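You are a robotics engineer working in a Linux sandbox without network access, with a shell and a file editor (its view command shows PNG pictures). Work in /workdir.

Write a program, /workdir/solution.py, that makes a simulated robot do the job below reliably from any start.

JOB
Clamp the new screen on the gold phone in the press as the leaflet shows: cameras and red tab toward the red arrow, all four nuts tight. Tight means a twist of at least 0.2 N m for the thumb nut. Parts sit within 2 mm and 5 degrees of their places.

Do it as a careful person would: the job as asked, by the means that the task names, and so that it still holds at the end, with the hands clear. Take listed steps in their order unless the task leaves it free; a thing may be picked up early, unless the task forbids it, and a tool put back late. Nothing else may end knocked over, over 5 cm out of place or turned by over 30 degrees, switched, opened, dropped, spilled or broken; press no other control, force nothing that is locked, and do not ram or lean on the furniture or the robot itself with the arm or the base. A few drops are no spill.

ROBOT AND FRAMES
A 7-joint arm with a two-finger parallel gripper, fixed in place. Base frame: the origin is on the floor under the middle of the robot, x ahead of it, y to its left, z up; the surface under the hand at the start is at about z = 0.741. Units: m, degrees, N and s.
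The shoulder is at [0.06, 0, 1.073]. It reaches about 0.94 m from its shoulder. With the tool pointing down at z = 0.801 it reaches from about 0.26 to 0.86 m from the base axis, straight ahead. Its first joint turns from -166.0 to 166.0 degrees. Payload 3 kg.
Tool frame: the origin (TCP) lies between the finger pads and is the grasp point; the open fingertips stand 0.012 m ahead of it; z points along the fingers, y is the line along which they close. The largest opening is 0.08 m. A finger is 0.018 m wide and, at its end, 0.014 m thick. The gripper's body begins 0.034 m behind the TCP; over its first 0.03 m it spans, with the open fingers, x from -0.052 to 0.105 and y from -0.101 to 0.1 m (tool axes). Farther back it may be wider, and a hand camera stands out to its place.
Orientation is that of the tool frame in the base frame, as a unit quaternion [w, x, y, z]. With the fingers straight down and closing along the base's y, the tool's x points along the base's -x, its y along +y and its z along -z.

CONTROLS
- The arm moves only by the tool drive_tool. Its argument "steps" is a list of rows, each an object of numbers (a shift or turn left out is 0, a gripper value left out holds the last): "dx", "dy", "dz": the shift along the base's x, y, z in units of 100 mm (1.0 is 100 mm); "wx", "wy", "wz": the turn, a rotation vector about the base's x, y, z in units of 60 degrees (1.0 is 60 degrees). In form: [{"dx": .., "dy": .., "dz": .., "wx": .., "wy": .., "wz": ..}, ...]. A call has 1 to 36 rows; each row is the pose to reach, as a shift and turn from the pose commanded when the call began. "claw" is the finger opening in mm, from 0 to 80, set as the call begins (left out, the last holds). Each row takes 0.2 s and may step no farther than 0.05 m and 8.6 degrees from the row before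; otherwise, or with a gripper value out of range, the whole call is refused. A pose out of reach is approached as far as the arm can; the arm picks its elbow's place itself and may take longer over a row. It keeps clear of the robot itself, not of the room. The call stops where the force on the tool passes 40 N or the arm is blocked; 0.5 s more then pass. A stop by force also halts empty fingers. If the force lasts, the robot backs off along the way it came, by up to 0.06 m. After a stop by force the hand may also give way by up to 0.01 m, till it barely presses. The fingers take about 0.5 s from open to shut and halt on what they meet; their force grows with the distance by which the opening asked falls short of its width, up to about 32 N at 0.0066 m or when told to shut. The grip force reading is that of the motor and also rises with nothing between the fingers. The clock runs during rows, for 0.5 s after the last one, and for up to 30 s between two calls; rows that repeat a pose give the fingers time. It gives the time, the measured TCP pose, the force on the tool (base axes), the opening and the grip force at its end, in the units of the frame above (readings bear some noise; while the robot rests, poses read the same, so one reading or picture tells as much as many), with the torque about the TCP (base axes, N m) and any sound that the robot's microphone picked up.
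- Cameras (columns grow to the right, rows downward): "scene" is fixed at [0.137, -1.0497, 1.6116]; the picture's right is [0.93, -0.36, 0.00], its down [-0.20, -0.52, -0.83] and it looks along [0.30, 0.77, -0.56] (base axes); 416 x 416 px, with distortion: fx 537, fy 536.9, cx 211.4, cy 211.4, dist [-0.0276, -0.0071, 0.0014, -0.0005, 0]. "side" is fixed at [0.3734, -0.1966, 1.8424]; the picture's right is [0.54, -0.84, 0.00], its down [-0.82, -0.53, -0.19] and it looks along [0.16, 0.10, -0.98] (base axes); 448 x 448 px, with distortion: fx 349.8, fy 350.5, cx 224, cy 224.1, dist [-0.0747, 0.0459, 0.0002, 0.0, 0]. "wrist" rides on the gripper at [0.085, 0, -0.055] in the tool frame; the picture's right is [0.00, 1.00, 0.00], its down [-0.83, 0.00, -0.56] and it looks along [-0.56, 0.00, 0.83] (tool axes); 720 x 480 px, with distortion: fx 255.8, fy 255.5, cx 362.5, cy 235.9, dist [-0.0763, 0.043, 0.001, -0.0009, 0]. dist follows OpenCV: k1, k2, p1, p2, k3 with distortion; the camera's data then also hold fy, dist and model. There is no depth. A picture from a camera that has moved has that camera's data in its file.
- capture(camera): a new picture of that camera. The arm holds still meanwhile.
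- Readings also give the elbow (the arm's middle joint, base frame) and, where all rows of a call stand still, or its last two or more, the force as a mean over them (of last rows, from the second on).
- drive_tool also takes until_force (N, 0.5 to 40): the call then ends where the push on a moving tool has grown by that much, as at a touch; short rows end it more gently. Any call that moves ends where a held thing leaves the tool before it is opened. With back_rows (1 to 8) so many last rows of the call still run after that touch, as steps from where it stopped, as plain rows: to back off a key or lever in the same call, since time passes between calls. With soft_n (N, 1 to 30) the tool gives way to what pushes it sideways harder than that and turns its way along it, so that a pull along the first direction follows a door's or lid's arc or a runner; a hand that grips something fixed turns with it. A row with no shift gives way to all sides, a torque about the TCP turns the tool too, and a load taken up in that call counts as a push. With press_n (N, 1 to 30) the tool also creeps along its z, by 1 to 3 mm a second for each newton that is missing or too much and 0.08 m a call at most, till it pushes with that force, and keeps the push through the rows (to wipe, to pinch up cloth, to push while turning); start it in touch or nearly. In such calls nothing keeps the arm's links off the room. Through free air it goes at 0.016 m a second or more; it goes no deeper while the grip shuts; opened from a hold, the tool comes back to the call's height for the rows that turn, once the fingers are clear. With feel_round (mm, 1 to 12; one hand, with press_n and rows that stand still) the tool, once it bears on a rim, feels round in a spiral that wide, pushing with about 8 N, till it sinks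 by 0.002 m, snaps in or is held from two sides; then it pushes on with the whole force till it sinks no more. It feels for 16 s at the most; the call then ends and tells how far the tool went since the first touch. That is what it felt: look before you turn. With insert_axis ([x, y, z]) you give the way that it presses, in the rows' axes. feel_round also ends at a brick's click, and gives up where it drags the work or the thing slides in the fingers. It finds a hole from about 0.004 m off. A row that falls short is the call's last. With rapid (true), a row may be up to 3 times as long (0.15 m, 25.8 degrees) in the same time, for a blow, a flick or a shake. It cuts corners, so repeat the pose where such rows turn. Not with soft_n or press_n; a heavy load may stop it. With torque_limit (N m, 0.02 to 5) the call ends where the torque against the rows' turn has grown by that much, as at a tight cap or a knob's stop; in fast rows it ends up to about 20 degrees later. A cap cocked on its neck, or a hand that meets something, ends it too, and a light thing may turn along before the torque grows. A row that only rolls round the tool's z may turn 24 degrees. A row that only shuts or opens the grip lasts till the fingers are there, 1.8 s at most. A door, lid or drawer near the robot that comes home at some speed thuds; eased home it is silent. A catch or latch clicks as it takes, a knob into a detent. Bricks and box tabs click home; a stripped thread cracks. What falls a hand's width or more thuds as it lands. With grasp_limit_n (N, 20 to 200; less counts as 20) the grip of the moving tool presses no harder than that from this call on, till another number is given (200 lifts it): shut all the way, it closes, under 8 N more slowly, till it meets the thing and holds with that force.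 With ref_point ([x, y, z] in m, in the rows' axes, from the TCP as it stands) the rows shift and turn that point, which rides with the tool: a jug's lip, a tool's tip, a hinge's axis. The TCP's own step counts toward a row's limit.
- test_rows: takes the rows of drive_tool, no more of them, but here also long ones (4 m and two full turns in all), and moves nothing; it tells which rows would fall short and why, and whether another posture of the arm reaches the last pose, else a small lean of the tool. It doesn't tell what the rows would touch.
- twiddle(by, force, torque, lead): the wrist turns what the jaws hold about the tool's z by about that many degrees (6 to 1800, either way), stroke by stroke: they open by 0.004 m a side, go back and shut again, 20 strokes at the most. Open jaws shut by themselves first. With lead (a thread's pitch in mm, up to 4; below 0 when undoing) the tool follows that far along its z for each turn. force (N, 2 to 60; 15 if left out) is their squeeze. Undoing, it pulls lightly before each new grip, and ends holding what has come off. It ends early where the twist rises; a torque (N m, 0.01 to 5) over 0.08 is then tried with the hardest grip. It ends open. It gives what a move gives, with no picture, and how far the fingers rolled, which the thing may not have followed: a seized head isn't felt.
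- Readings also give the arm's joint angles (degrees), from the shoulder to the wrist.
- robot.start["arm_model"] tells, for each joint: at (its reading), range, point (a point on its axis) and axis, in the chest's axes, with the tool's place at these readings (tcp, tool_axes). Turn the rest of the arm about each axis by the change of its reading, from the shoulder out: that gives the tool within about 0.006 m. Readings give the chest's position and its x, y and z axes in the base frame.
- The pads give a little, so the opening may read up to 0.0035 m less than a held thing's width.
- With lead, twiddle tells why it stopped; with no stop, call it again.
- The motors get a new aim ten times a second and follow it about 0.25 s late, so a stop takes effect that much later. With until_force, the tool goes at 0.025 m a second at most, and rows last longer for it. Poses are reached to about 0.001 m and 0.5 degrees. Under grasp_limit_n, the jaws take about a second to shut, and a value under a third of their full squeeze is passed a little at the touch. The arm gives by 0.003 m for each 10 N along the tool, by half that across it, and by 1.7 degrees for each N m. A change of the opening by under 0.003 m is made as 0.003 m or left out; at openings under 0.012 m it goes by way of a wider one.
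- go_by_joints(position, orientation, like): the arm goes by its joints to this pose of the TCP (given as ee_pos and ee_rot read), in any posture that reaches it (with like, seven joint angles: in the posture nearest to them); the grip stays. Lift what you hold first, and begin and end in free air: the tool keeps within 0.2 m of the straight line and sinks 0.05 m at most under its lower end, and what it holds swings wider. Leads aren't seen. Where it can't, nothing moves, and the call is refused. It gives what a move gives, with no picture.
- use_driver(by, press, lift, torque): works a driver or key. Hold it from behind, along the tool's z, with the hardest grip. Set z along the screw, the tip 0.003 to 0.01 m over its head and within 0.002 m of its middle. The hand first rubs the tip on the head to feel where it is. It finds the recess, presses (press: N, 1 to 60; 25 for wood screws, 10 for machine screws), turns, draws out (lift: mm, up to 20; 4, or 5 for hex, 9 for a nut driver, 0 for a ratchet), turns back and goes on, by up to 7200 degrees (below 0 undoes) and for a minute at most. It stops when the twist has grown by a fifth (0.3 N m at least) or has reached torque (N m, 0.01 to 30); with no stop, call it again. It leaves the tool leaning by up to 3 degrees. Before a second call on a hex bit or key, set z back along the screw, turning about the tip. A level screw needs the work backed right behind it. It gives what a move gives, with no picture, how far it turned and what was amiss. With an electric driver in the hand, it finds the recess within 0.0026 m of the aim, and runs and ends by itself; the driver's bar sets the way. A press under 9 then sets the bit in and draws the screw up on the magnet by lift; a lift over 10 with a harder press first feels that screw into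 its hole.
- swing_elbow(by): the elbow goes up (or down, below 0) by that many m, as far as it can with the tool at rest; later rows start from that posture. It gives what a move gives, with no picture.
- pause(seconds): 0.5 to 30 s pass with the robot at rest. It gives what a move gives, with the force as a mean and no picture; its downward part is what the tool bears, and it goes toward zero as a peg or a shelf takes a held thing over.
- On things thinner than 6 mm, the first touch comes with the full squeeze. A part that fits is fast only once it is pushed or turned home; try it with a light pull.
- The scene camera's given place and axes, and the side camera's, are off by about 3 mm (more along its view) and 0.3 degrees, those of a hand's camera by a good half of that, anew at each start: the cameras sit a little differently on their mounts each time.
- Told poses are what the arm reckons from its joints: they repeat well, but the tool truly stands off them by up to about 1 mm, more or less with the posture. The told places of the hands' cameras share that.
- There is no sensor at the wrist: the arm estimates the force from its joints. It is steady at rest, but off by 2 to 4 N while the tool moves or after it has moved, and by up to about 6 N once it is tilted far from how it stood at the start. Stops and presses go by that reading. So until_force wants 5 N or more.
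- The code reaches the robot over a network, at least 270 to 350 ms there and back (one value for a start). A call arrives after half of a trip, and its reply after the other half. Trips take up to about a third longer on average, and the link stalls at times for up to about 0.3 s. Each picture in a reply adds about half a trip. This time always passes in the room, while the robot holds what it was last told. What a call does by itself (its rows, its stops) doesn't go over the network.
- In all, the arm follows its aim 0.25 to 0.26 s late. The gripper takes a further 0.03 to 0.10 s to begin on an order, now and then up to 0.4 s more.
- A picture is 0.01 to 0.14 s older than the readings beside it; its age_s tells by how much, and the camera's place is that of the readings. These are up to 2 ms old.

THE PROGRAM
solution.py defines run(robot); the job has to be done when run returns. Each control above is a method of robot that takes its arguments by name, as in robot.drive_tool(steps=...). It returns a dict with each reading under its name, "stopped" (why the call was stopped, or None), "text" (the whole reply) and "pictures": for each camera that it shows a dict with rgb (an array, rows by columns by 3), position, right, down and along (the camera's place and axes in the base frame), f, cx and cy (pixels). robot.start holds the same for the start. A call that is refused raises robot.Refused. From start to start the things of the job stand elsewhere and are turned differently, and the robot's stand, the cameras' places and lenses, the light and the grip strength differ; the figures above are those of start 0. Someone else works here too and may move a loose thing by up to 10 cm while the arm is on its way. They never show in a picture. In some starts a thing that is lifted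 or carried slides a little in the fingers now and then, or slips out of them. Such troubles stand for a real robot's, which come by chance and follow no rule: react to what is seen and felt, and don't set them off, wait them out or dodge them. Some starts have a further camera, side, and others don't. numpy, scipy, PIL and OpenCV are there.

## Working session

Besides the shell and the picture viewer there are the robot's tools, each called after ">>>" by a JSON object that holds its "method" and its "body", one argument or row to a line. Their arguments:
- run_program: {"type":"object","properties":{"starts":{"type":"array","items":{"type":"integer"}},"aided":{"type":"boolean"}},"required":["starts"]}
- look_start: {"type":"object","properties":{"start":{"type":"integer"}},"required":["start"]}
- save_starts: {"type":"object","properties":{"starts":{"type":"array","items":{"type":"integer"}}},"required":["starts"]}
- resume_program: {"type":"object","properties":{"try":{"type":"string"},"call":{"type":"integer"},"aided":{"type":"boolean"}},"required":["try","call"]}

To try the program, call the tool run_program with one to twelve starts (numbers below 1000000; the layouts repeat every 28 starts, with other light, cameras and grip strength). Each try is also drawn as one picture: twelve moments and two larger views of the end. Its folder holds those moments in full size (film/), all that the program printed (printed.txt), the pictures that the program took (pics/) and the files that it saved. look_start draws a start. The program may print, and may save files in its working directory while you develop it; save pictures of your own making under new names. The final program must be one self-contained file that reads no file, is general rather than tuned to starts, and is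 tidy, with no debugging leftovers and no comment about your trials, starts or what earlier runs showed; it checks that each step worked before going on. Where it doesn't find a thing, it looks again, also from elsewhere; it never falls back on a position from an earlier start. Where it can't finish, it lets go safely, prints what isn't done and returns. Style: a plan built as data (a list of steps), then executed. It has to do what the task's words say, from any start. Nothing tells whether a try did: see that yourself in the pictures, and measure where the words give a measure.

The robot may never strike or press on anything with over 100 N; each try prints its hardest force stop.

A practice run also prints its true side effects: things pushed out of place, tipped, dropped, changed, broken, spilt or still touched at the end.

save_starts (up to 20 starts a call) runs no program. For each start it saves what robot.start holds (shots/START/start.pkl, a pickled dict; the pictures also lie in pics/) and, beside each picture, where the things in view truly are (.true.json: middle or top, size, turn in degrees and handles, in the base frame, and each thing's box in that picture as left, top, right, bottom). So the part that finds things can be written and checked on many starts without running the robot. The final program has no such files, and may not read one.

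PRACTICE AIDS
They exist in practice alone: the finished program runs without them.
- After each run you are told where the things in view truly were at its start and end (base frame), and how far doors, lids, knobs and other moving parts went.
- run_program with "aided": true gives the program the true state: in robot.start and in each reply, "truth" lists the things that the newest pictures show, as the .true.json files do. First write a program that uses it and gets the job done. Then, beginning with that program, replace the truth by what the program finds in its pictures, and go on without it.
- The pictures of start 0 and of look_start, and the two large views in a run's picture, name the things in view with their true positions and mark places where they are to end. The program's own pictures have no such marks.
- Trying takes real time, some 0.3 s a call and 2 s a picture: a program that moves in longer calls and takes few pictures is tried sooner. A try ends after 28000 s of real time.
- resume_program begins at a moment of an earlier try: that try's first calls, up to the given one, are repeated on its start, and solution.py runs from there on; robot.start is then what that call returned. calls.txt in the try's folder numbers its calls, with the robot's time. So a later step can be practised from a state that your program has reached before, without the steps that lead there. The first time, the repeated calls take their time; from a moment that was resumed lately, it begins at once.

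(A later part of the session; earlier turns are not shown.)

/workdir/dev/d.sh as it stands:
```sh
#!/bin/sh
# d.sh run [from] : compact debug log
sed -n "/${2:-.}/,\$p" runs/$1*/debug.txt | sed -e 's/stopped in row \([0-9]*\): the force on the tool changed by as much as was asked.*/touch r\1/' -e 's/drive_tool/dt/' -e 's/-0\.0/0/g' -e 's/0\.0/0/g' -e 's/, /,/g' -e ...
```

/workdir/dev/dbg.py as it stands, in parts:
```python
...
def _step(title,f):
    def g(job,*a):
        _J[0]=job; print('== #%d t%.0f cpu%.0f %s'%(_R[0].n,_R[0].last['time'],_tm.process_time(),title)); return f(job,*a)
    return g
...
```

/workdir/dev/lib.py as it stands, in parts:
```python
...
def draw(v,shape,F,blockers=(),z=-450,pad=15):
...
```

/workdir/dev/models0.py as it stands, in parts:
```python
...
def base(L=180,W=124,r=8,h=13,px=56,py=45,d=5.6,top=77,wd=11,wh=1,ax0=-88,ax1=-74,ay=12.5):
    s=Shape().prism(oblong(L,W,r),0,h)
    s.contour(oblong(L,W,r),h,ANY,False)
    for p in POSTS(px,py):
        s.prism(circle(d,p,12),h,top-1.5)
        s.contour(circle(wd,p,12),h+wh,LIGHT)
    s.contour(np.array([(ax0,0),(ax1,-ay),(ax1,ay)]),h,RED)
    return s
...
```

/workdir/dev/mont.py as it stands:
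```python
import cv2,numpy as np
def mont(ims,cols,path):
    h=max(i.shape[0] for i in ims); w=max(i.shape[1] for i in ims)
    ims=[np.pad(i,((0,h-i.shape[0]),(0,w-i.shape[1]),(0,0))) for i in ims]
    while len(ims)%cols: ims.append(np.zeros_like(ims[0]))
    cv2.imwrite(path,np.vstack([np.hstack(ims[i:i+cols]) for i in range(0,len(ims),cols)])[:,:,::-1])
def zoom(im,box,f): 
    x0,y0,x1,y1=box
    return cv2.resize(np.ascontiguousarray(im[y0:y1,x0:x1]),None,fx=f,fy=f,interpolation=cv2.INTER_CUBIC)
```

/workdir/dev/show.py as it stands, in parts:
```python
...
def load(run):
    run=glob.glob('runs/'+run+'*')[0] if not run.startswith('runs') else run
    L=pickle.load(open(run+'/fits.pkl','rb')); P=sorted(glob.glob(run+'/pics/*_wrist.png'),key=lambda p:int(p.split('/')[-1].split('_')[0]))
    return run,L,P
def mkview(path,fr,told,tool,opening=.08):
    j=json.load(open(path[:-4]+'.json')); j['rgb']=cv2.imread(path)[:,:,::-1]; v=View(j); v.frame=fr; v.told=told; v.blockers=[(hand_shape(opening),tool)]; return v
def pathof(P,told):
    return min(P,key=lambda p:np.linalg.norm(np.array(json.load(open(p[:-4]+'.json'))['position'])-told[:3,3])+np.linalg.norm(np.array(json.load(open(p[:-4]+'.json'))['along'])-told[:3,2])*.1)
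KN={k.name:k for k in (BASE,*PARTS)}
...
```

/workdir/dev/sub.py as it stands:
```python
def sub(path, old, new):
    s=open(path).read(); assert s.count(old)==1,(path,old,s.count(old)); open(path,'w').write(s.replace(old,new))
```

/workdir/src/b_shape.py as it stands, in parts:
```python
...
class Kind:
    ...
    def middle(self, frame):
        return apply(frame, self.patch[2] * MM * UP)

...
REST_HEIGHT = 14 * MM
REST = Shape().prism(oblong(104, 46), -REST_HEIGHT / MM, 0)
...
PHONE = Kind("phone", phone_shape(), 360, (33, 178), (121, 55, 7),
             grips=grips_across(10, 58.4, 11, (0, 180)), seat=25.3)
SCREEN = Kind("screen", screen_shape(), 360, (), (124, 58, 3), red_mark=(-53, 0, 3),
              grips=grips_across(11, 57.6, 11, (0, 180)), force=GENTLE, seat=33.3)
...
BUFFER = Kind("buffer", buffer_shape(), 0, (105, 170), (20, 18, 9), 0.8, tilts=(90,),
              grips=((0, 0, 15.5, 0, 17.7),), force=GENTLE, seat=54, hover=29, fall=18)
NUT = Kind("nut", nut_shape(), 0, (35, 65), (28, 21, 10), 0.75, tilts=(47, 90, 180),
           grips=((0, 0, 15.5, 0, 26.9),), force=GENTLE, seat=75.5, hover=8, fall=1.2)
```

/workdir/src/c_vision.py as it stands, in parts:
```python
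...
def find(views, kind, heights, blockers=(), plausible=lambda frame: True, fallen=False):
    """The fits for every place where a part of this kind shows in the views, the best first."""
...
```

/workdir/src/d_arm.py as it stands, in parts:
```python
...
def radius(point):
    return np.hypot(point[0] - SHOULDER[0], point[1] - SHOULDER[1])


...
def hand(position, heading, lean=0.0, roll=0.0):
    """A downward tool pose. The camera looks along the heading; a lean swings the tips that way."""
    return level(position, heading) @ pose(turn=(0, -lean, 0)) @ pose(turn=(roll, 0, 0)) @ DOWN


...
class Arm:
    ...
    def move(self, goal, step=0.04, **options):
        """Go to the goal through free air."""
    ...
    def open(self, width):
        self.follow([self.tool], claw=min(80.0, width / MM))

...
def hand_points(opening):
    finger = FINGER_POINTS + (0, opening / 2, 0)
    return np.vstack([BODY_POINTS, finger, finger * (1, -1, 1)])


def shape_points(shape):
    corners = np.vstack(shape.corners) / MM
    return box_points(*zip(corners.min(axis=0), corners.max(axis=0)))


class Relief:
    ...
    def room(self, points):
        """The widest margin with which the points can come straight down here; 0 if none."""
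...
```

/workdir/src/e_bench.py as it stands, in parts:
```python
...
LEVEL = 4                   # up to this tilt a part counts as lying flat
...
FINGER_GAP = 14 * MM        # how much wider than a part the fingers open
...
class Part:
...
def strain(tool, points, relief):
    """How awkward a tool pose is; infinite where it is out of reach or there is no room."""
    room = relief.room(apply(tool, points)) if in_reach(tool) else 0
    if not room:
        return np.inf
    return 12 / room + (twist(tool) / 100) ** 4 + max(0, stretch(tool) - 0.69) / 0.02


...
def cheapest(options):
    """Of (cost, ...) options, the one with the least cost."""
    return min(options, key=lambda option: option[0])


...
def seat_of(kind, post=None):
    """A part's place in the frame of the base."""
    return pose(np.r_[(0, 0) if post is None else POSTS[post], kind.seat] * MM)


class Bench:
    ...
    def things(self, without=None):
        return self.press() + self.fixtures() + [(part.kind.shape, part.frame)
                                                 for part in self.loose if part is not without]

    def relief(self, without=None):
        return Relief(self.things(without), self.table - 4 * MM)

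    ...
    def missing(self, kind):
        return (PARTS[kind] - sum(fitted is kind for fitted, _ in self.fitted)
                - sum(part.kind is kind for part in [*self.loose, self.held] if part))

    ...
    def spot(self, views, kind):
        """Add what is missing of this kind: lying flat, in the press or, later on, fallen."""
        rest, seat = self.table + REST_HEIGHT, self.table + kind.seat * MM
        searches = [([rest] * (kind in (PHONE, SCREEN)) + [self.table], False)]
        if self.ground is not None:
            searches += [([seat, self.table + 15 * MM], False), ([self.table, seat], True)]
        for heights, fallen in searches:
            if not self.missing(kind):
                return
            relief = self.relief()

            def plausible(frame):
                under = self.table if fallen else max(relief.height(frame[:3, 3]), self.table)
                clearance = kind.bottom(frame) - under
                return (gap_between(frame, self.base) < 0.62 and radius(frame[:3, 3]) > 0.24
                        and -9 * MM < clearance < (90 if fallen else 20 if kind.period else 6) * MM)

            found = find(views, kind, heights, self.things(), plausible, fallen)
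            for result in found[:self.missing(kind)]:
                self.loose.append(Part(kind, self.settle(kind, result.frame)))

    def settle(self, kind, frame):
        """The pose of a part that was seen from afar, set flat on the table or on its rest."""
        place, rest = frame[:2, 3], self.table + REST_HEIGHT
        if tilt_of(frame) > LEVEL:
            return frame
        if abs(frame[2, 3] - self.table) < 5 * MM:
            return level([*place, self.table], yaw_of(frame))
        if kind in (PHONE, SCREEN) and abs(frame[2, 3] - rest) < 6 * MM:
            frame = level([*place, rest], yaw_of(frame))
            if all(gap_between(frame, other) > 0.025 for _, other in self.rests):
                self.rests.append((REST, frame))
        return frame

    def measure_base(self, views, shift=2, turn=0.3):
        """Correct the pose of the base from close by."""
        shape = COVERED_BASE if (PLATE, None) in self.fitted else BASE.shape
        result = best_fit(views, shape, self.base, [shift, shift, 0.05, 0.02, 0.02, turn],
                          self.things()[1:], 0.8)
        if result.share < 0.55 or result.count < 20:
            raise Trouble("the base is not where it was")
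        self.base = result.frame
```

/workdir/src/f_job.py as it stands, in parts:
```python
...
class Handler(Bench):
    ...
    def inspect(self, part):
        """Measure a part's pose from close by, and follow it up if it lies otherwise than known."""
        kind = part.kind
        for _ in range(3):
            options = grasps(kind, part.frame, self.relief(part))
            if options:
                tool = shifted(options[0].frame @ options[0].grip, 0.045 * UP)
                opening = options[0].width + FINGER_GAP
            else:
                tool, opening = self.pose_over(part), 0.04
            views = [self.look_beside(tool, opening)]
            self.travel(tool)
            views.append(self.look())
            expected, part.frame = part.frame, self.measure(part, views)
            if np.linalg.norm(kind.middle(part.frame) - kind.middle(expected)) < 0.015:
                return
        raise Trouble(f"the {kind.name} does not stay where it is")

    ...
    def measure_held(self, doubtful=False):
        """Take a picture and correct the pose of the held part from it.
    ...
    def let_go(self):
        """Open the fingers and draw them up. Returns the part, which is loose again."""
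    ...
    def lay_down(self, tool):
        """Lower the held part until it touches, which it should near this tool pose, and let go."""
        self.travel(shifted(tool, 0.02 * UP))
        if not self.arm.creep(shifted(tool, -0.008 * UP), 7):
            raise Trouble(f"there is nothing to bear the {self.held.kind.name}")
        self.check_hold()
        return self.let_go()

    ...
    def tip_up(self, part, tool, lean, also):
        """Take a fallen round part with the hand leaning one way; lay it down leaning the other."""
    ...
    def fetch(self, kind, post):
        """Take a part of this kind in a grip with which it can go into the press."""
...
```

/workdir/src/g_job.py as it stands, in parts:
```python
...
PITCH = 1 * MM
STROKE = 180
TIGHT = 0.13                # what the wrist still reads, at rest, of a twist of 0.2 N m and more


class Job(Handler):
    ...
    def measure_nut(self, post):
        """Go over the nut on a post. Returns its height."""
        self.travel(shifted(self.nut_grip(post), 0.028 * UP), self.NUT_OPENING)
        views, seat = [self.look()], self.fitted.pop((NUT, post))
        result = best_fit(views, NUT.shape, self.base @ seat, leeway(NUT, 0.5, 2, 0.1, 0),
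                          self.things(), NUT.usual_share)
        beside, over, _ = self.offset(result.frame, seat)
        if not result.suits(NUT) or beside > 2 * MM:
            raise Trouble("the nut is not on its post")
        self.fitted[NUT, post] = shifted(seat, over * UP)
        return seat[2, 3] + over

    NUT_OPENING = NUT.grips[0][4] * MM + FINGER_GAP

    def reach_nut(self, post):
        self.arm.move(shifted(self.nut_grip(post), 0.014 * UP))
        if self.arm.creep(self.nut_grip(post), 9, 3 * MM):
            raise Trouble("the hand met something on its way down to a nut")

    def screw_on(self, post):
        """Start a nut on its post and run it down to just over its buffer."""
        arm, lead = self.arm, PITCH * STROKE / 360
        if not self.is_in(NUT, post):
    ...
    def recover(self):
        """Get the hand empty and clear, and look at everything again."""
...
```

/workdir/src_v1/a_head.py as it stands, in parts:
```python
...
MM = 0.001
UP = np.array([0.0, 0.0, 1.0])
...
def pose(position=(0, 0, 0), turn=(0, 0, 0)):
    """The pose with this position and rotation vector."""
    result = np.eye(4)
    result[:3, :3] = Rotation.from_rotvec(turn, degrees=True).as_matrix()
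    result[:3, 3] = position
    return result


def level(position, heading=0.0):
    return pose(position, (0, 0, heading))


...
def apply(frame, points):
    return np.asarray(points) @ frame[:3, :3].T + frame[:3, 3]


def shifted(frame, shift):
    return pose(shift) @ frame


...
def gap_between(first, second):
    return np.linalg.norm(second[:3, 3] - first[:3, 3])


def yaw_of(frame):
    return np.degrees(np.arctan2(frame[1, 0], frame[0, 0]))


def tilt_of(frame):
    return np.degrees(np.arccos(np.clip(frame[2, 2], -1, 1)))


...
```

```bash
cd /workdir && python3 - <<'E'
import sys; sys.path.insert(0,'dev')
from sub import sub
e='src/e_bench.py'
s=open(e).read(); a=s.index('            found = find(views, kind, heights, self.things(), plausible, fallen)'); z=s.index('    def measure_base')
s=s[:a]+'''            found = find(views, kind, heights, self.things(), plausible, fallen)
            for frame in [result.frame for result in found[:self.missing(kind)]]:
                if tilt_of(frame) < LEVEL and frame[2, 3] < self.table + 5 * MM:
                    frame = level([*frame[:2, 3], self.table], yaw_of(frame))
                self.loose.append(Part(kind, frame))
                if self.ground is None:
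                    self.note_rest(self.loose[-1])

    def note_rest(self, part):
        """The phone and the screen come on rests, which they hide."""
        frame = level([*part.frame[:2, 3], self.table + REST_HEIGHT], yaw_of(part.frame))
        if (part.kind in (PHONE, SCREEN) and gap_between(frame, part.frame) < 6 * MM
                and tilt_of(part.frame) < LEVEL
                and all(gap_between(frame, other) > 0.025 for _, other in self.rests)):
            self.rests.append((REST, frame))

'''+s[z:]
open(e,'w').write(s)
sub('src/f_job.py','''            if np.linalg.norm(kind.middle(part.frame) - kind.middle(expected)) < 0.015:
                return
''','''            if np.linalg.norm(kind.middle(part.frame) - kind.middle(expected)) < 0.015:
                return self.note_rest(part)
''')
sub('src/g_job.py','''    NUT_OPENING = NUT.grips[0][4] * MM + FINGER_GAP

''','')
s=open('src/g_job.py').read().replace('self.NUT_OPENING','NUT_OPENING').replace('STROKE = 180\n','STROKE = 180\nNUT_OPENING = NUT.grips[0][4] * MM + FINGER_GAP\n'); open('src/g_job.py','w').write(s)
E
cat > dev/x3.py <<'E'
def _seats(job,k): return [job.base@seat_of(k,None if k.period else 0)@t for t in k.turns]
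def _back(job):
    job.measure_held(); job.lay_down(job.taken_from)
def _topple(job,k,n):
    part=min([p for p in job.loose if p.kind is k],key=lambda p:abs(radius(p.frame[:3,3])-.55)); job.inspect(part)
    for i in range(n):
        pl=[*k.middle(part.frame)[:2],job.table+.015]; rel=job.relief(part); pts=hand_points(k.grips[0][4]*MM+FINGER_GAP)
        ax=np.degrees(np.arctan2(part.frame[1,2],part.frame[0,2]))
        O=[(h,f,l) for h in range(0,360,20) for f,l in((-46,30),(30,-46))] if tilt_of(part.frame)<15 else [(ax+180,-46,30),(ax,30,-46)]
        c,t,l=cheapest((strain(hand(pl,h,f),pts,rel),hand(pl,h,f),l) for h,f,l in O); print('topple cost',c)
        job.tip_up(part,t,l,()); part=job.loose[-1]; job.inspect(part)
    job.recover()
    part=max([p for p in job.loose if p.kind is k],key=lambda p:-gap_between(p.frame,part.frame)); others=[p for p in job.loose if p.kind is k and p is not part]
    _bg=job.best_grasp; job.best_grasp=lambda p,s:(999,None) if any(p is o for o in others) else _bg(p,s)
    try: job.fetch(k,0); _back(job)
    finally: del job.best_grasp
def _lean(job):
    job.fetch(SCREEN,None); part=job.taken_from@job.held.frame; rel=job.relief()
    side=max((1,-1),key=lambda s:rel.room(apply(level([*part[:2,3],job.table],yaw_of(part))@pose((0,s*.065,0)),shape_points(SCREEN.shape)*(1,1,0))))
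    job.arm.move(shifted(job.taken_from,part[:3,1]*side*.034+.006*UP)); job.let_go(); job.recover(); job.fetch(SCREEN,None); _back(job)
PLAN=PLAN[:4]+[(t,_step(t,f),*a) for t,f,*a in [('buffer',_topple,BUFFER,1),('nut',_topple,NUT,2),('screen',_lean)]]
ATTEMPTS=2
E
./mk.sh dev/dbg.py dev/x3.py
```

```text
(no output)
```

>>> {"method": "run_program", "body": {
  "starts": [57,58,61],
  "aided": true
}}

```text
start 57: the program ran to its end; ended at 580 s after 262 calls; force stops 0; side effects: none; picture: runs/021_start57/film.png
truly, at the start (base frame, m): press base middle [0.66, 0.083, 0.78], turned -82.0 degrees; phone mould middle [0.734, 0.386, 0.755], turned 84.0 degrees; opened gold phone middle [0.462, 0.23, 0.76], turned -59.0 degrees; new screen middle [0.633, 0.346, 0.757], turned -78.0 degrees; pressure pad middle [0.528, -0.125, 0.747], turned -62.0 degrees; pressure plate middle [0.711, -0.141, 0.755], turned -96.0 degrees; rubber buffer middle [0.487, 0.088, 0.75], turned 161.0 degrees; rubber buffer middle [0.537, 0.059, 0.75], turned 76.0 degrees; rubber buffer middle [0.579, 0.219, 0.75], turned 98.0 degrees; rubber buffer middle [0.491, -0.03, 0.75], turned 94.0 degrees; thumb nut middle [0.371, 0.067, 0.747], turned -37.0 degrees; thumb nut middle [0.464, 0.04, 0.749], turned -32.0 degrees; thumb nut middle [0.517, -0.251, 0.749], turned -176.0 degrees; thumb nut middle [0.383, -0.006, 0.747], turned -51.0 degrees
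truly, at the end (base frame, m): press base middle [0.66, 0.083, 0.78], turned -82.0 degrees; phone mould middle [0.74, 0.388, 0.755], turned 89.0 degrees; opened gold phone middle [0.462, 0.23, 0.76], turned -59.0 degrees; new screen middle [0.668, 0.352, 0.752], turned -78.0 degrees; pressure pad middle [0.528, -0.125, 0.747], turned -62.0 degrees; pressure plate middle [0.711, -0.141, 0.755], turned -96.0 degrees; rubber buffer middle [0.487, 0.088, 0.75], turned 161.0 degrees; rubber buffer middle [0.537, 0.059, 0.75], turned 76.0 degrees; rubber buffer middle [0.603, -0.216, 0.75], turned 78.0 degrees; rubber buffer middle [0.491, -0.03, 0.75], turned 94.0 degrees; thumb nut middle [0.371, 0.067, 0.747], turned -37.0 degrees; thumb nut middle [0.464, 0.04, 0.749], turned -32.0 degrees; thumb nut middle [0.525, 0.328, 0.749], turned -1.0 degrees; thumb nut middle [0.383, -0.006, 0.747], turned -51.0 degrees; screen rest middle [0.633, 0.346, 0.749], turned -78.0 degrees; phone rest middle [0.462, 0.23, 0.749], turned -58.0 degrees
topple cost 1.2002164450662565
Tipped buffer [579.4, 219.1, 740.5] y119.8 t0.0 last -46
Tipped buffer [543.9, 287.3, 750.4] y-44.4 t90.6 last 30
topple cost 0.7500020165415092
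Tipped nut [517.9, -251.4, 740.6] y163.0 t0.0 last -46
topple cost 1.200871249808283
Tipped nut [554.3, 272.4, 753.9] y-77.5 t91.9 last -46
Tipped nut [448.6, -158.0, 752.8] y-62.4 t176.9 last -46
Trouble with the step 'screen': the hand cannot get at the screen.
Trouble with the step 'screen': the hand cannot get at the screen.
Not done: screen. | last: == #256 t542 cpu349 screen []

start 58: the program ran to its end; ended at 578 s after 261 calls; force stops 0; side effects: none; picture: runs/021_start58/film.png
truly, at the start (base frame, m): press base middle [0.753, 0.027, 0.78], turned -88.0 degrees; phone mould middle [0.807, 0.244, 0.755], turned -76.0 degrees; opened gold phone middle [0.597, 0.24, 0.76], turned -54.0 degrees; new screen middle [0.713, 0.243, 0.757], turned -90.0 degrees; pressure pad middle [0.51, -0.284, 0.745], turned -75.0 degrees; pressure plate middle [0.773, -0.331, 0.755], turned -165.0 degrees; rubber buffer middle [0.556, 0.073, 0.748], turned 36.0 degrees; rubber buffer middle [0.614, -0.068, 0.75], turned 128.0 degrees; rubber buffer middle [0.708, -0.215, 0.75], turned 102.0 degrees; rubber buffer middle [0.708, -0.15, 0.75], turned -5.0 degrees; thumb nut middle [0.649, -0.314, 0.749], turned -155.0 degrees; thumb nut middle [0.802, -0.176, 0.749], turned 52.0 degrees; thumb nut middle [0.628, 0.012, 0.749], turned 175.0 degrees; thumb nut middle [0.563, -0.024, 0.749], turned 77.0 degrees; phone rest middle [0.597, 0.24, 0.749], turned -54.0 degrees; screen rest middle [0.713, 0.243, 0.749], turned -90.0 degrees
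truly, at the end (base frame, m): press base middle [0.753, 0.027, 0.78], turned -88.0 degrees; phone mould middle [0.807, 0.244, 0.755], turned -76.0 degrees; opened gold phone middle [0.597, 0.24, 0.76], turned -54.0 degrees; new screen middle [0.65, -0.123, 0.743], turned -71.0 degrees; pressure pad middle [0.51, -0.284, 0.745], turned -75.0 degrees; pressure plate middle [0.773, -0.331, 0.755], turned -165.0 degrees; rubber buffer middle [0.556, 0.073, 0.748], turned 36.0 degrees; rubber buffer middle [0.564, -0.168, 0.75], turned 108.0 degrees; rubber buffer middle [0.708, -0.215, 0.75], turned 102.0 degrees; rubber buffer middle [0.642, 0.087, 0.75], turned 56.0 degrees; thumb nut middle [0.649, -0.314, 0.749], turned -155.0 degrees; thumb nut middle [0.802, -0.176, 0.749], turned 52.0 degrees; thumb nut middle [0.531, -0.098, 0.747], turned 180.0 degrees; thumb nut middle [0.563, -0.024, 0.749], turned 77.0 degrees; leaflet middle [0.995, 0.01, 0.873], turned -91.0 degrees; phone rest middle [0.597, 0.24, 0.749], turned -54.0 degrees
topple cost 0.7500001565538932
Tipped buffer [614.0, -67.9, 740.1] y91.6 t0.0 last -46
topple cost 0.7957827708149485
Tipped nut [628.0, 12.5, 740.1] y119.8 t0.0 last -46
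topple cost 0.7503917389780055
Tipped nut [587.8, -131.4, 753.0] y-161.0 t91.1 last -46
Tipped nut [520.6, 134.3, 752.4] y-113.6 t176.9 last -46
Tipped nut [617.3, -131.9, 753.2] y19.1 t90.8 last -46
The screen is clamped on the phone, and all four nuts are tight. | last: == #202 t446 cpu324 screen []

start 61: the program ran to its end; ended at 495 s after 251 calls; force stops 0; side effects: none; picture: runs/021_start61/film.png
truly, at the start (base frame, m): press base middle [0.669, 0.111, 0.78], turned 180.0 degrees; phone mould middle [0.728, 0.326, 0.755], turned -71.0 degrees; opened gold phone middle [0.518, 0.221, 0.76], turned -87.0 degrees; new screen middle [0.62, 0.311, 0.757], turned -89.0 degrees; pressure pad middle [0.497, -0.152, 0.747], turned -108.0 degrees; pressure plate middle [0.701, -0.158, 0.755], turned -94.0 degrees; rubber buffer middle [0.536, 0.072, 0.75], turned -149.0 degrees; rubber buffer middle [0.703, -0.053, 0.75], turned -169.0 degrees; rubber buffer middle [0.609, -0.086, 0.75], turned -14.0 degrees; rubber buffer middle [0.476, 0.011, 0.75], turned -121.0 degrees; thumb nut middle [0.569, -0.003, 0.749], turned 59.0 degrees; thumb nut middle [0.451, 0.115, 0.747], turned 149.0 degrees; thumb nut middle [0.694, 0.0, 0.749], turned -154.0 degrees; thumb nut middle [0.738, -0.31, 0.749], turned 68.0 degrees; phone rest middle [0.518, 0.221, 0.749], turned -87.0 degrees; screen spray middle [0.543, 0.715, 0.793], turned -90.0 degrees
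truly, at the end (base frame, m): press base middle [0.669, 0.111, 0.78], turned 180.0 degrees; phone mould middle [0.73, 0.327, 0.755], turned -73.0 degrees; opened gold phone middle [0.518, 0.221, 0.76], turned -87.0 degrees; new screen middle [0.654, 0.311, 0.753], turned -89.0 degrees; pressure pad middle [0.497, -0.152, 0.747], turned -108.0 degrees; pressure plate middle [0.701, -0.158, 0.755], turned -94.0 degrees; rubber buffer middle [0.536, 0.072, 0.75], turned -149.0 degrees; rubber buffer middle [0.703, -0.053, 0.75], turned -169.0 degrees; rubber buffer middle [0.593, -0.087, 0.75], turned 135.0 degrees; rubber buffer middle [0.476, 0.011, 0.75], turned -121.0 degrees; thumb nut middle [0.585, -0.171, 0.749], turned 119.0 degrees; thumb nut middle [0.451, 0.115, 0.747], turned 149.0 degrees; thumb nut middle [0.694, 0.0, 0.749], turned -154.0 degrees; thumb nut middle [0.738, -0.31, 0.749], turned 68.0 degrees; screen rest middle [0.62, 0.311, 0.749], turned -89.0 degrees; leaflet middle [0.9, 0.037, 0.873], turned -90.0 degrees
topple cost 0.8489646638130345
Tipped buffer [608.9, -86.1, 740.6] y102.7 t0.0 last -46
Tipped buffer [589.4, -156.5, 750.9] y-71.0 t92.5 last 30
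topple cost 0.7537682928059046
Tipped nut [569.0, -2.0, 740.6] y42.1 t0.0 last -46
topple cost 1.111988652432434
Tipped nut [580.7, -198.7, 753.9] y95.3 t88.8 last -46
Tipped nut [539.9, -31.3, 754.7] y-141.8 t177.2 last -46
Trouble with the step 'screen': the hand cannot get at the screen.
Trouble with the step 'screen': the hand cannot get at the screen.
Not done: screen. | last: == #244 t466 cpu174 screen []
```

```bash
cd /workdir; dev/d.sh 021_start58 "cpu.* buffer" | cut -c1-130 | grep -v "m_base\|^base"; python3 - <<'E'
import cv2,glob,sys; sys.path.insert(0,'dev')
from mont import *
print(sorted(glob.glob('runs/021_start57/film/*')))
E
```

```text
== #28 t42 cpu21 buffer
#32 p16 measure 0.99 n187 d[-0.2,0.1,0.6] r[-0.1,0.3,0]
seen [614.0,-67.9,740.1] y91.6 t0 [(0.742,0)]
topple cost 0.7500001565538932
took buffer cost 0 grip [0,0,15.0] tilt 30 twist 2 r 0.558 op 16.2
#39 swing_elbow t82 z782.9 F[1.5,2.0,-0.9] op16.2 |   0 None [26.3,-118.7]
#42 dt t89 z756.7 F[0.9,2.5,1.9] op16.2 | touch r10
Tipped buffer [614.0,-67.9,740.1] y91.6 t0 last -46
#45 swing_elbow t94 z806.2 F[0.2,4.0,-0.9] op32.1 |   0 None [-10.8,-22.0]
#49 p18 measure 0.92 n172 d[1.8,-3.6,2.9] r[9.0,5.4,0]
seen [601.7,-139.0,749.9] y102.8 t87.3 [(0.742,90)]
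parts [('phone','[597.4,240.1,754.5] y-54.7 t0.8'),('screen','[713.6,242.8,754.2] y-89.6 t0.5'),('buffer','[703.9,-147.7,743.4] y1
#72 p28 measure 0.60 n81 d[-0.8,-0.4,-0.2] r[-0.9,6.6,0]
seen [704.6,-148.1,743.0] y127.3 t7.5 [(0.742,0)]
took buffer cost 2.1 grip [0,0,15.5] tilt 0 twist -54 r 0.663 op 16.2
#81 dt t186 z758.6 F[0.6,1.6,-0.6] op16.2 | touch r11
laid [638.8,85.1,742.5] y38.0 t0.2
#87 p30 measure 0.83 n156 d[2.5,0,0.8] r[-0.2,-0.1,0]
seen [641.4,87.0,740.1] y38.0 t0 [(0.742,0)]
took buffer cost 0.8 grip [0,0,15.5] tilt 0 twist -16 r 0.587 op 16.2
#93 p31 m_held 0.88 n35 d[-0.2,0,1.0] r[0,1.4,0]
#93 p31 m_held 0.75 n30 d[1.4,0,0] r[0,0.1,0]
#95 dt t208 z754.6 F[0.5,0.9,-0.3] op16.2 | touch r12
laid [642.0,86.5,740.4] y38.0 t1.4
== #97 t211 cpu158 nut
#101 p33 measure 0.91 n148 d[-0.5,0.3,0.5] r[1.0,0.4,0]
seen [628.0,12.5,740.1] y119.8 t0 [(0.742,0)]
topple cost 0.7957827708149485
took nut cost 0 grip [0,0,15.0] tilt 30 twist -46 r 0.568 op 25.8
Tipped nut [628.0,12.5,740.1] y119.8 t0 last -46
#117 p35 measure 0.69 n108 d[2.0,-2.0,4.4] r[8.0,-3.9,0]
seen [587.8,-131.4,753.0] y-161.0 t91.1 [(0.738,90)]
topple cost 0.7503917389780055
took nut cost 0 grip [-2.3,0,10] tilt 121 twist -14 r 0.553 op 26.4
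#124 swing_elbow t260 z791.6 F[1.7,0.9,-1.8] op26.4 |   0 None [38.3,-56.5]
Tipped nut [587.8,-131.4,753.0] y-161.0 t91.1 last -46
#133 p37 measure 0.25 n43 d[2.0,2.2,3.2] r[4.3,-1.7,0]
#137 p39 measure 0.58 n89 d[0.4,0,0.2] r[-1.0,-1.0,0]
seen [521.3,134.5,751.7] y-120.5 t176.5 [(0.74,180)]
parts [('phone','[597.0,239.5,755.1] y-54.8 t1.0'),('screen','[713.5,242.2,754.6] y-89.4 t0.9'),('buffer','[638.6,89.5,742.1] y121
#159 p49 measure 0.41 n64 d[0.2,0.3,-2.6] r[-3.4,4.8,0]
seen [520.6,134.3,752.4] y-113.6 t176.9 [(0.74,180)]
took nut cost 0 grip [0,-0.7,-2.6] tilt 150 twist 5 r 0.479 op 25.8
#166 swing_elbow t373 z799.1 F[1.1,2.9,-2.6] op25.8 |   0 None [21.6,-134.2]
Tipped nut [520.6,134.3,752.4] y-113.6 t176.9 last -46
#172 swing_elbow t385 z807.9 F[0.3,1.7,-1.0] op41.0 |   0 None [-23.0,-27.4]
#176 p51 measure 0.73 n118 d[-1.6,1.2,-3.9] r[-0.8,7.2,0]
seen [617.3,-131.9,753.2] y19.1 t90.8 [(0.738,90)]
#179 dt t403 z757.1 F[1.0,1.0,2.2] op41.0 | touch r10
took nut cost 0 grip [-2.0,0,10] tilt 61 twist -12 r 0.565 op 26.4
#182 swing_elbow t408 z782.1 F[1.6,1.8,-0.8] op26.4 |   0 None [22.9,-125.7]
Tipped nut [617.3,-131.9,753.2] y19.1 t90.8 last -46
#188 swing_elbow t420 z805.6 F[-0.3,2.6,0] op40.5 |   0 None [-20.1,-22.5]
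#192 p53 measure 0.73 n117 d[-0.1,0.7,-6.0] r[0.7,-13.2,0]
seen [531.3,-98.5,738.4] y-174.6 t0 [(0.74,0)]
took nut cost 0.8 grip [0,0,15.5] tilt 0 twist 3 r 0.481 op 25.5
#198 p54 m_held 1.00 n46 d[-0.1,-0.1,0] r[0.1,-0.4,0]
#198 p54 m_held 1.00 n46 d[-0.1,-0.1,0] r[0,-0.3,0]
#200 dt t443 z753.4 F[0.4,1.3,2.2] op25.5 | touch r11
laid [531.1,-97.9,738.2] y35.3 t0.3
== #202 t446 cpu324 screen
#208 p56 measure 0.97 n325 d[-0.9,-0.4,0] r[0.3,-0.5,-0.4]
seen [713.1,243.1,754.5] y-89.8 t0 [(0.756,0)]
took screen cost 1.2 grip [0,0,11.0] tilt 0 twist 25 r 0.697 op 57.1
parts [('phone','[597.0,240.1,754.4] y-54.8 t0.8'),('screen','[748.1,243.2,761.8] y-89.4 t8.8'),('buffer','[556.1,72.2,740] y31.3 
#237 p66 measure 0.92 n308 d[-1.4,0.3,-1.0] r[-0.7,0.3,-0.1]
seen [748.3,244.7,761.1] y-89.5 t9.1 [(0.753,9)]
took screen cost 0.8 grip [0,0,11.0] tilt 0 twist 26 r 0.730 op 57.1
#245 dt t553 z753.9 F[1.7,1.1,1.5] op57.1 | touch r11
laid [647.8,-122.0,742.4] y-71.4 t0.1
#251 p68 measure 1.00 n336 d[0.7,0.4,0.8] r[0,0.3,0]
seen [647.9,-121.2,740.1] y-71.4 t0 [(0.742,0)]
took screen cost 1.1 grip [0,0,11.0] tilt 0 twist 75 r 0.601 op 57.1
#257 p69 m_held 0.97 n137 d[1.3,0.2,0.9] r[-0.3,0.1,-0.1]
#259 dt t575 z754.3 F[0.4,1.1,0] op57.1 | touch r11
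laid [649.8,-122.4,741.0] y-71.5 t0.4
The screen is clamped on the phone,and all four nuts are tight.
['runs/021_start57/film/00_0s.png', 'runs/021_start57/film/01_27s.png', 'runs/021_start57/film/02_44s.png', 'runs/021_start57/film/03_80s.png', 'runs/021_start57/film/04_107s.png', 'runs/021_start57/film/05_131s.png', 'runs/021_start57/film/06_194s.png', 'runs/021_start57/film/07_229s.png', 'runs/021_start57/film/08_289s.png', 'runs/021_start57/film/09_393s.png', 'runs/021_start57/film/10_462s.png', 'runs/021_start57/film/11_580s.png']
```

```bash
cd /workdir && for s in 57 61; do dev/d.sh 021_start$s "cpu.* nut" | cut -c1-130 | grep  "==\|seen\|Tipp\|parts\|took\|missing"; done
```

```text
== #110 t232 cpu122 nut
seen [517.9,-251.4,740.6] y163.0 t0 [(0.742,0)]
took nut cost 0 grip [0,0,15.0] tilt 30 twist 4 r 0.521 op 26.6
Tipped nut [517.9,-251.4,740.6] y163.0 t0 last -46
seen [554.3,272.4,753.9] y-77.5 t91.9 [(0.738,90)]
took nut cost 0 grip [-2.0,0,9.9] tilt 122 twist 17 r 0.569 op 26.3
Tipped nut [554.3,272.4,753.9] y-77.5 t91.9 last -46
seen [442.4,-161.7,740.5] y29.6 t85.1 []
parts [('phone','[463.8,232.6,753.9] y-58.6 t1.8'),('screen','[634.7,346.7,755.9] y-78.6 t0.7'),('buffer','[492.6,-29.4,740.6] y14
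seen [448.6,-158.0,752.8] y-62.4 t176.9 []
took nut cost 0 grip [0.1,-0.7,-2.7] tilt 153 twist -4 r 0.419 op 26.3
Tipped nut [448.6,-158.0,752.8] y-62.4 t176.9 last -46
seen [525.4,328.0,740.6] y-89.8 t0 [(0.742,0)]
took nut cost 0.8 grip [0,0,15.5] tilt 0 twist -5 r 0.570 op 25.9
== #201 t433 cpu293 screen
seen [633.4,345.7,754.7] y-78.4 t0 [(0.756,0)]
took screen cost 1.2 grip [0,0,11.0] tilt 0 twist 26 r 0.670 op 57.2
parts [('phone','[464.3,232.5,754.3] y-58.4 t2.4'),('screen','[664.9,352.6,747.7] y-77.9 t1.6'),('buffer','[539.3,59.5,740.6] y34.
seen [667.1,354.9,748.5] y-78.7 t17.0 [(0.742,18)]
parts [('phone','[463.8,232.5,754.4] y-58.2 t2.2'),('screen','[668.3,353.1,751.4] y-79.2 t16.9'),('buffer','[492.7,-29.4,740.6] y1
== #256 t542 cpu349 screen
seen [667.0,352.4,751.8] y-79.4 t17.3 [(0.742,18)]
== #99 t204 cpu113 nut
seen [569.0,-2.0,740.6] y42.1 t0 [(0.742,0)]
took nut cost 0 grip [0,0,15.0] tilt 30 twist -25 r 0.509 op 25.4
Tipped nut [569.0,-2.0,740.6] y42.1 t0 last -46
seen [580.7,-198.7,753.9] y95.3 t88.8 [(0.738,90)]
took nut cost 0 grip [-1.5,0,10] tilt 119 twist 77 r 0.552 op 26.4
Tipped nut [580.7,-198.7,753.9] y95.3 t88.8 last -46
seen [540.1,-30.6,754.6] y-115.4 t177.1 []
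parts [('pad','[498.5,-151.4,740.6] y73.1 t0'),('phone','[517.0,221.3,755.9] y-87.1 t0.7'),('screen','[619.0,311.5,755.5] y-88.7 t
seen [539.9,-31.3,754.7] y-141.8 t177.2 []
took nut cost 0 grip [-0.5,0,-0.9] tilt 153 twist -5 r 0.481 op 25.2
Tipped nut [539.9,-31.3,754.7] y-141.8 t177.2 last -46
seen [585.7,-170.7,740.6] y-149.3 t0 [(0.742,0)]
took nut cost 0.8 grip [0,0,15.5] tilt 0 twist 4 r 0.553 op 26.4
== #189 t369 cpu138 screen
seen [619.7,312.4,755.5] y-88.6 t0 [(0.756,0)]
took screen cost 1.2 grip [0,0,11.0] tilt 0 twist 17 r 0.641 op 57.2
parts [('phone','[516.8,221.3,755.9] y-87.1 t0.7'),('screen','[650,312.4,747.4] y-88.5 t0.6'),('buffer','[475.7,12.3,740.6] y177.7
seen [653.9,312.1,749.5] y-88.5 t18.3 [(0.742,18)]
parts [('phone','[516.9,221.4,755.9] y-87.1 t0.7'),('screen','[650,312.4,747.0] y-88.4 t0.9'),('nut','[450.1,115.1,740.6] y42.2 t0
== #244 t466 cpu174 screen
seen [654.7,313.5,748.6] y-88.1 t18.1 [(0.742,18)]
```

```bash
cd /workdir && cat > dev/t18.py <<'E'
exec(open('dev/show.py').read().split("if __name__")[0])
ims=[]
for r,pics in (('021_start58',(28,35,39,49)),('021_start57',None)):
  run,L,P=load(r)
  es=[e for e in L if e[0]=='measure' and (e[1] in pics if pics else e[3]==['nut'] and tilt_of(e[4])>80 and abs(e[4][1,3]+.16)<.03)]
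  for e in es:
    V=[mkview(pathof(P,vv[1]),*vv) for vv in e[2]]; K=KN[e[3][0]]
    F=find(V,K,[.741],(),lambda f:gap_between(f,e[4])<.04,True)
    print(r,e[1],[(round(float(f.share),2),int(f.count),round(tilt_of(f.frame)),(K.middle(f.frame)*1e3).round(0).tolist()) for f in F],[(t['centre'],t['tilt']) for t in e[6] if np.linalg.norm(t['centre'][:2]-e[5][:2,3])<.03])
    for v in V: ims.append(draw(v,K.shape,F[0].frame if F else e[5],z=-260,pad=20))
mont(ims,4,'view/a.png')
E
python3 dev/t18.py
```

```text
021_start58 28 [(0.88, 175, 1, [707.0, -149.0, 750.0])] [([0.708, -0.15, 0.75], 0)]
021_start58 35 [(0.82, 136, 91, [597.0, -128.0, 753.0])] [([0.594, -0.129, 0.755], 90)]
021_start58 39 [(0.77, 121, 176, [522.0, 135.0, 742.0])] [([0.521, 0.134, 0.747], 180)]
021_start58 49 [(0.69, 113, 177, [521.0, 134.0, 742.0])] [([0.521, 0.134, 0.747], 180)]
021_start57 40 [(0.71, 113, 177, [447.0, -159.0, 745.0])] []
021_start57 50 [(0.82, 130, 176, [449.0, -158.0, 743.0])] []
```

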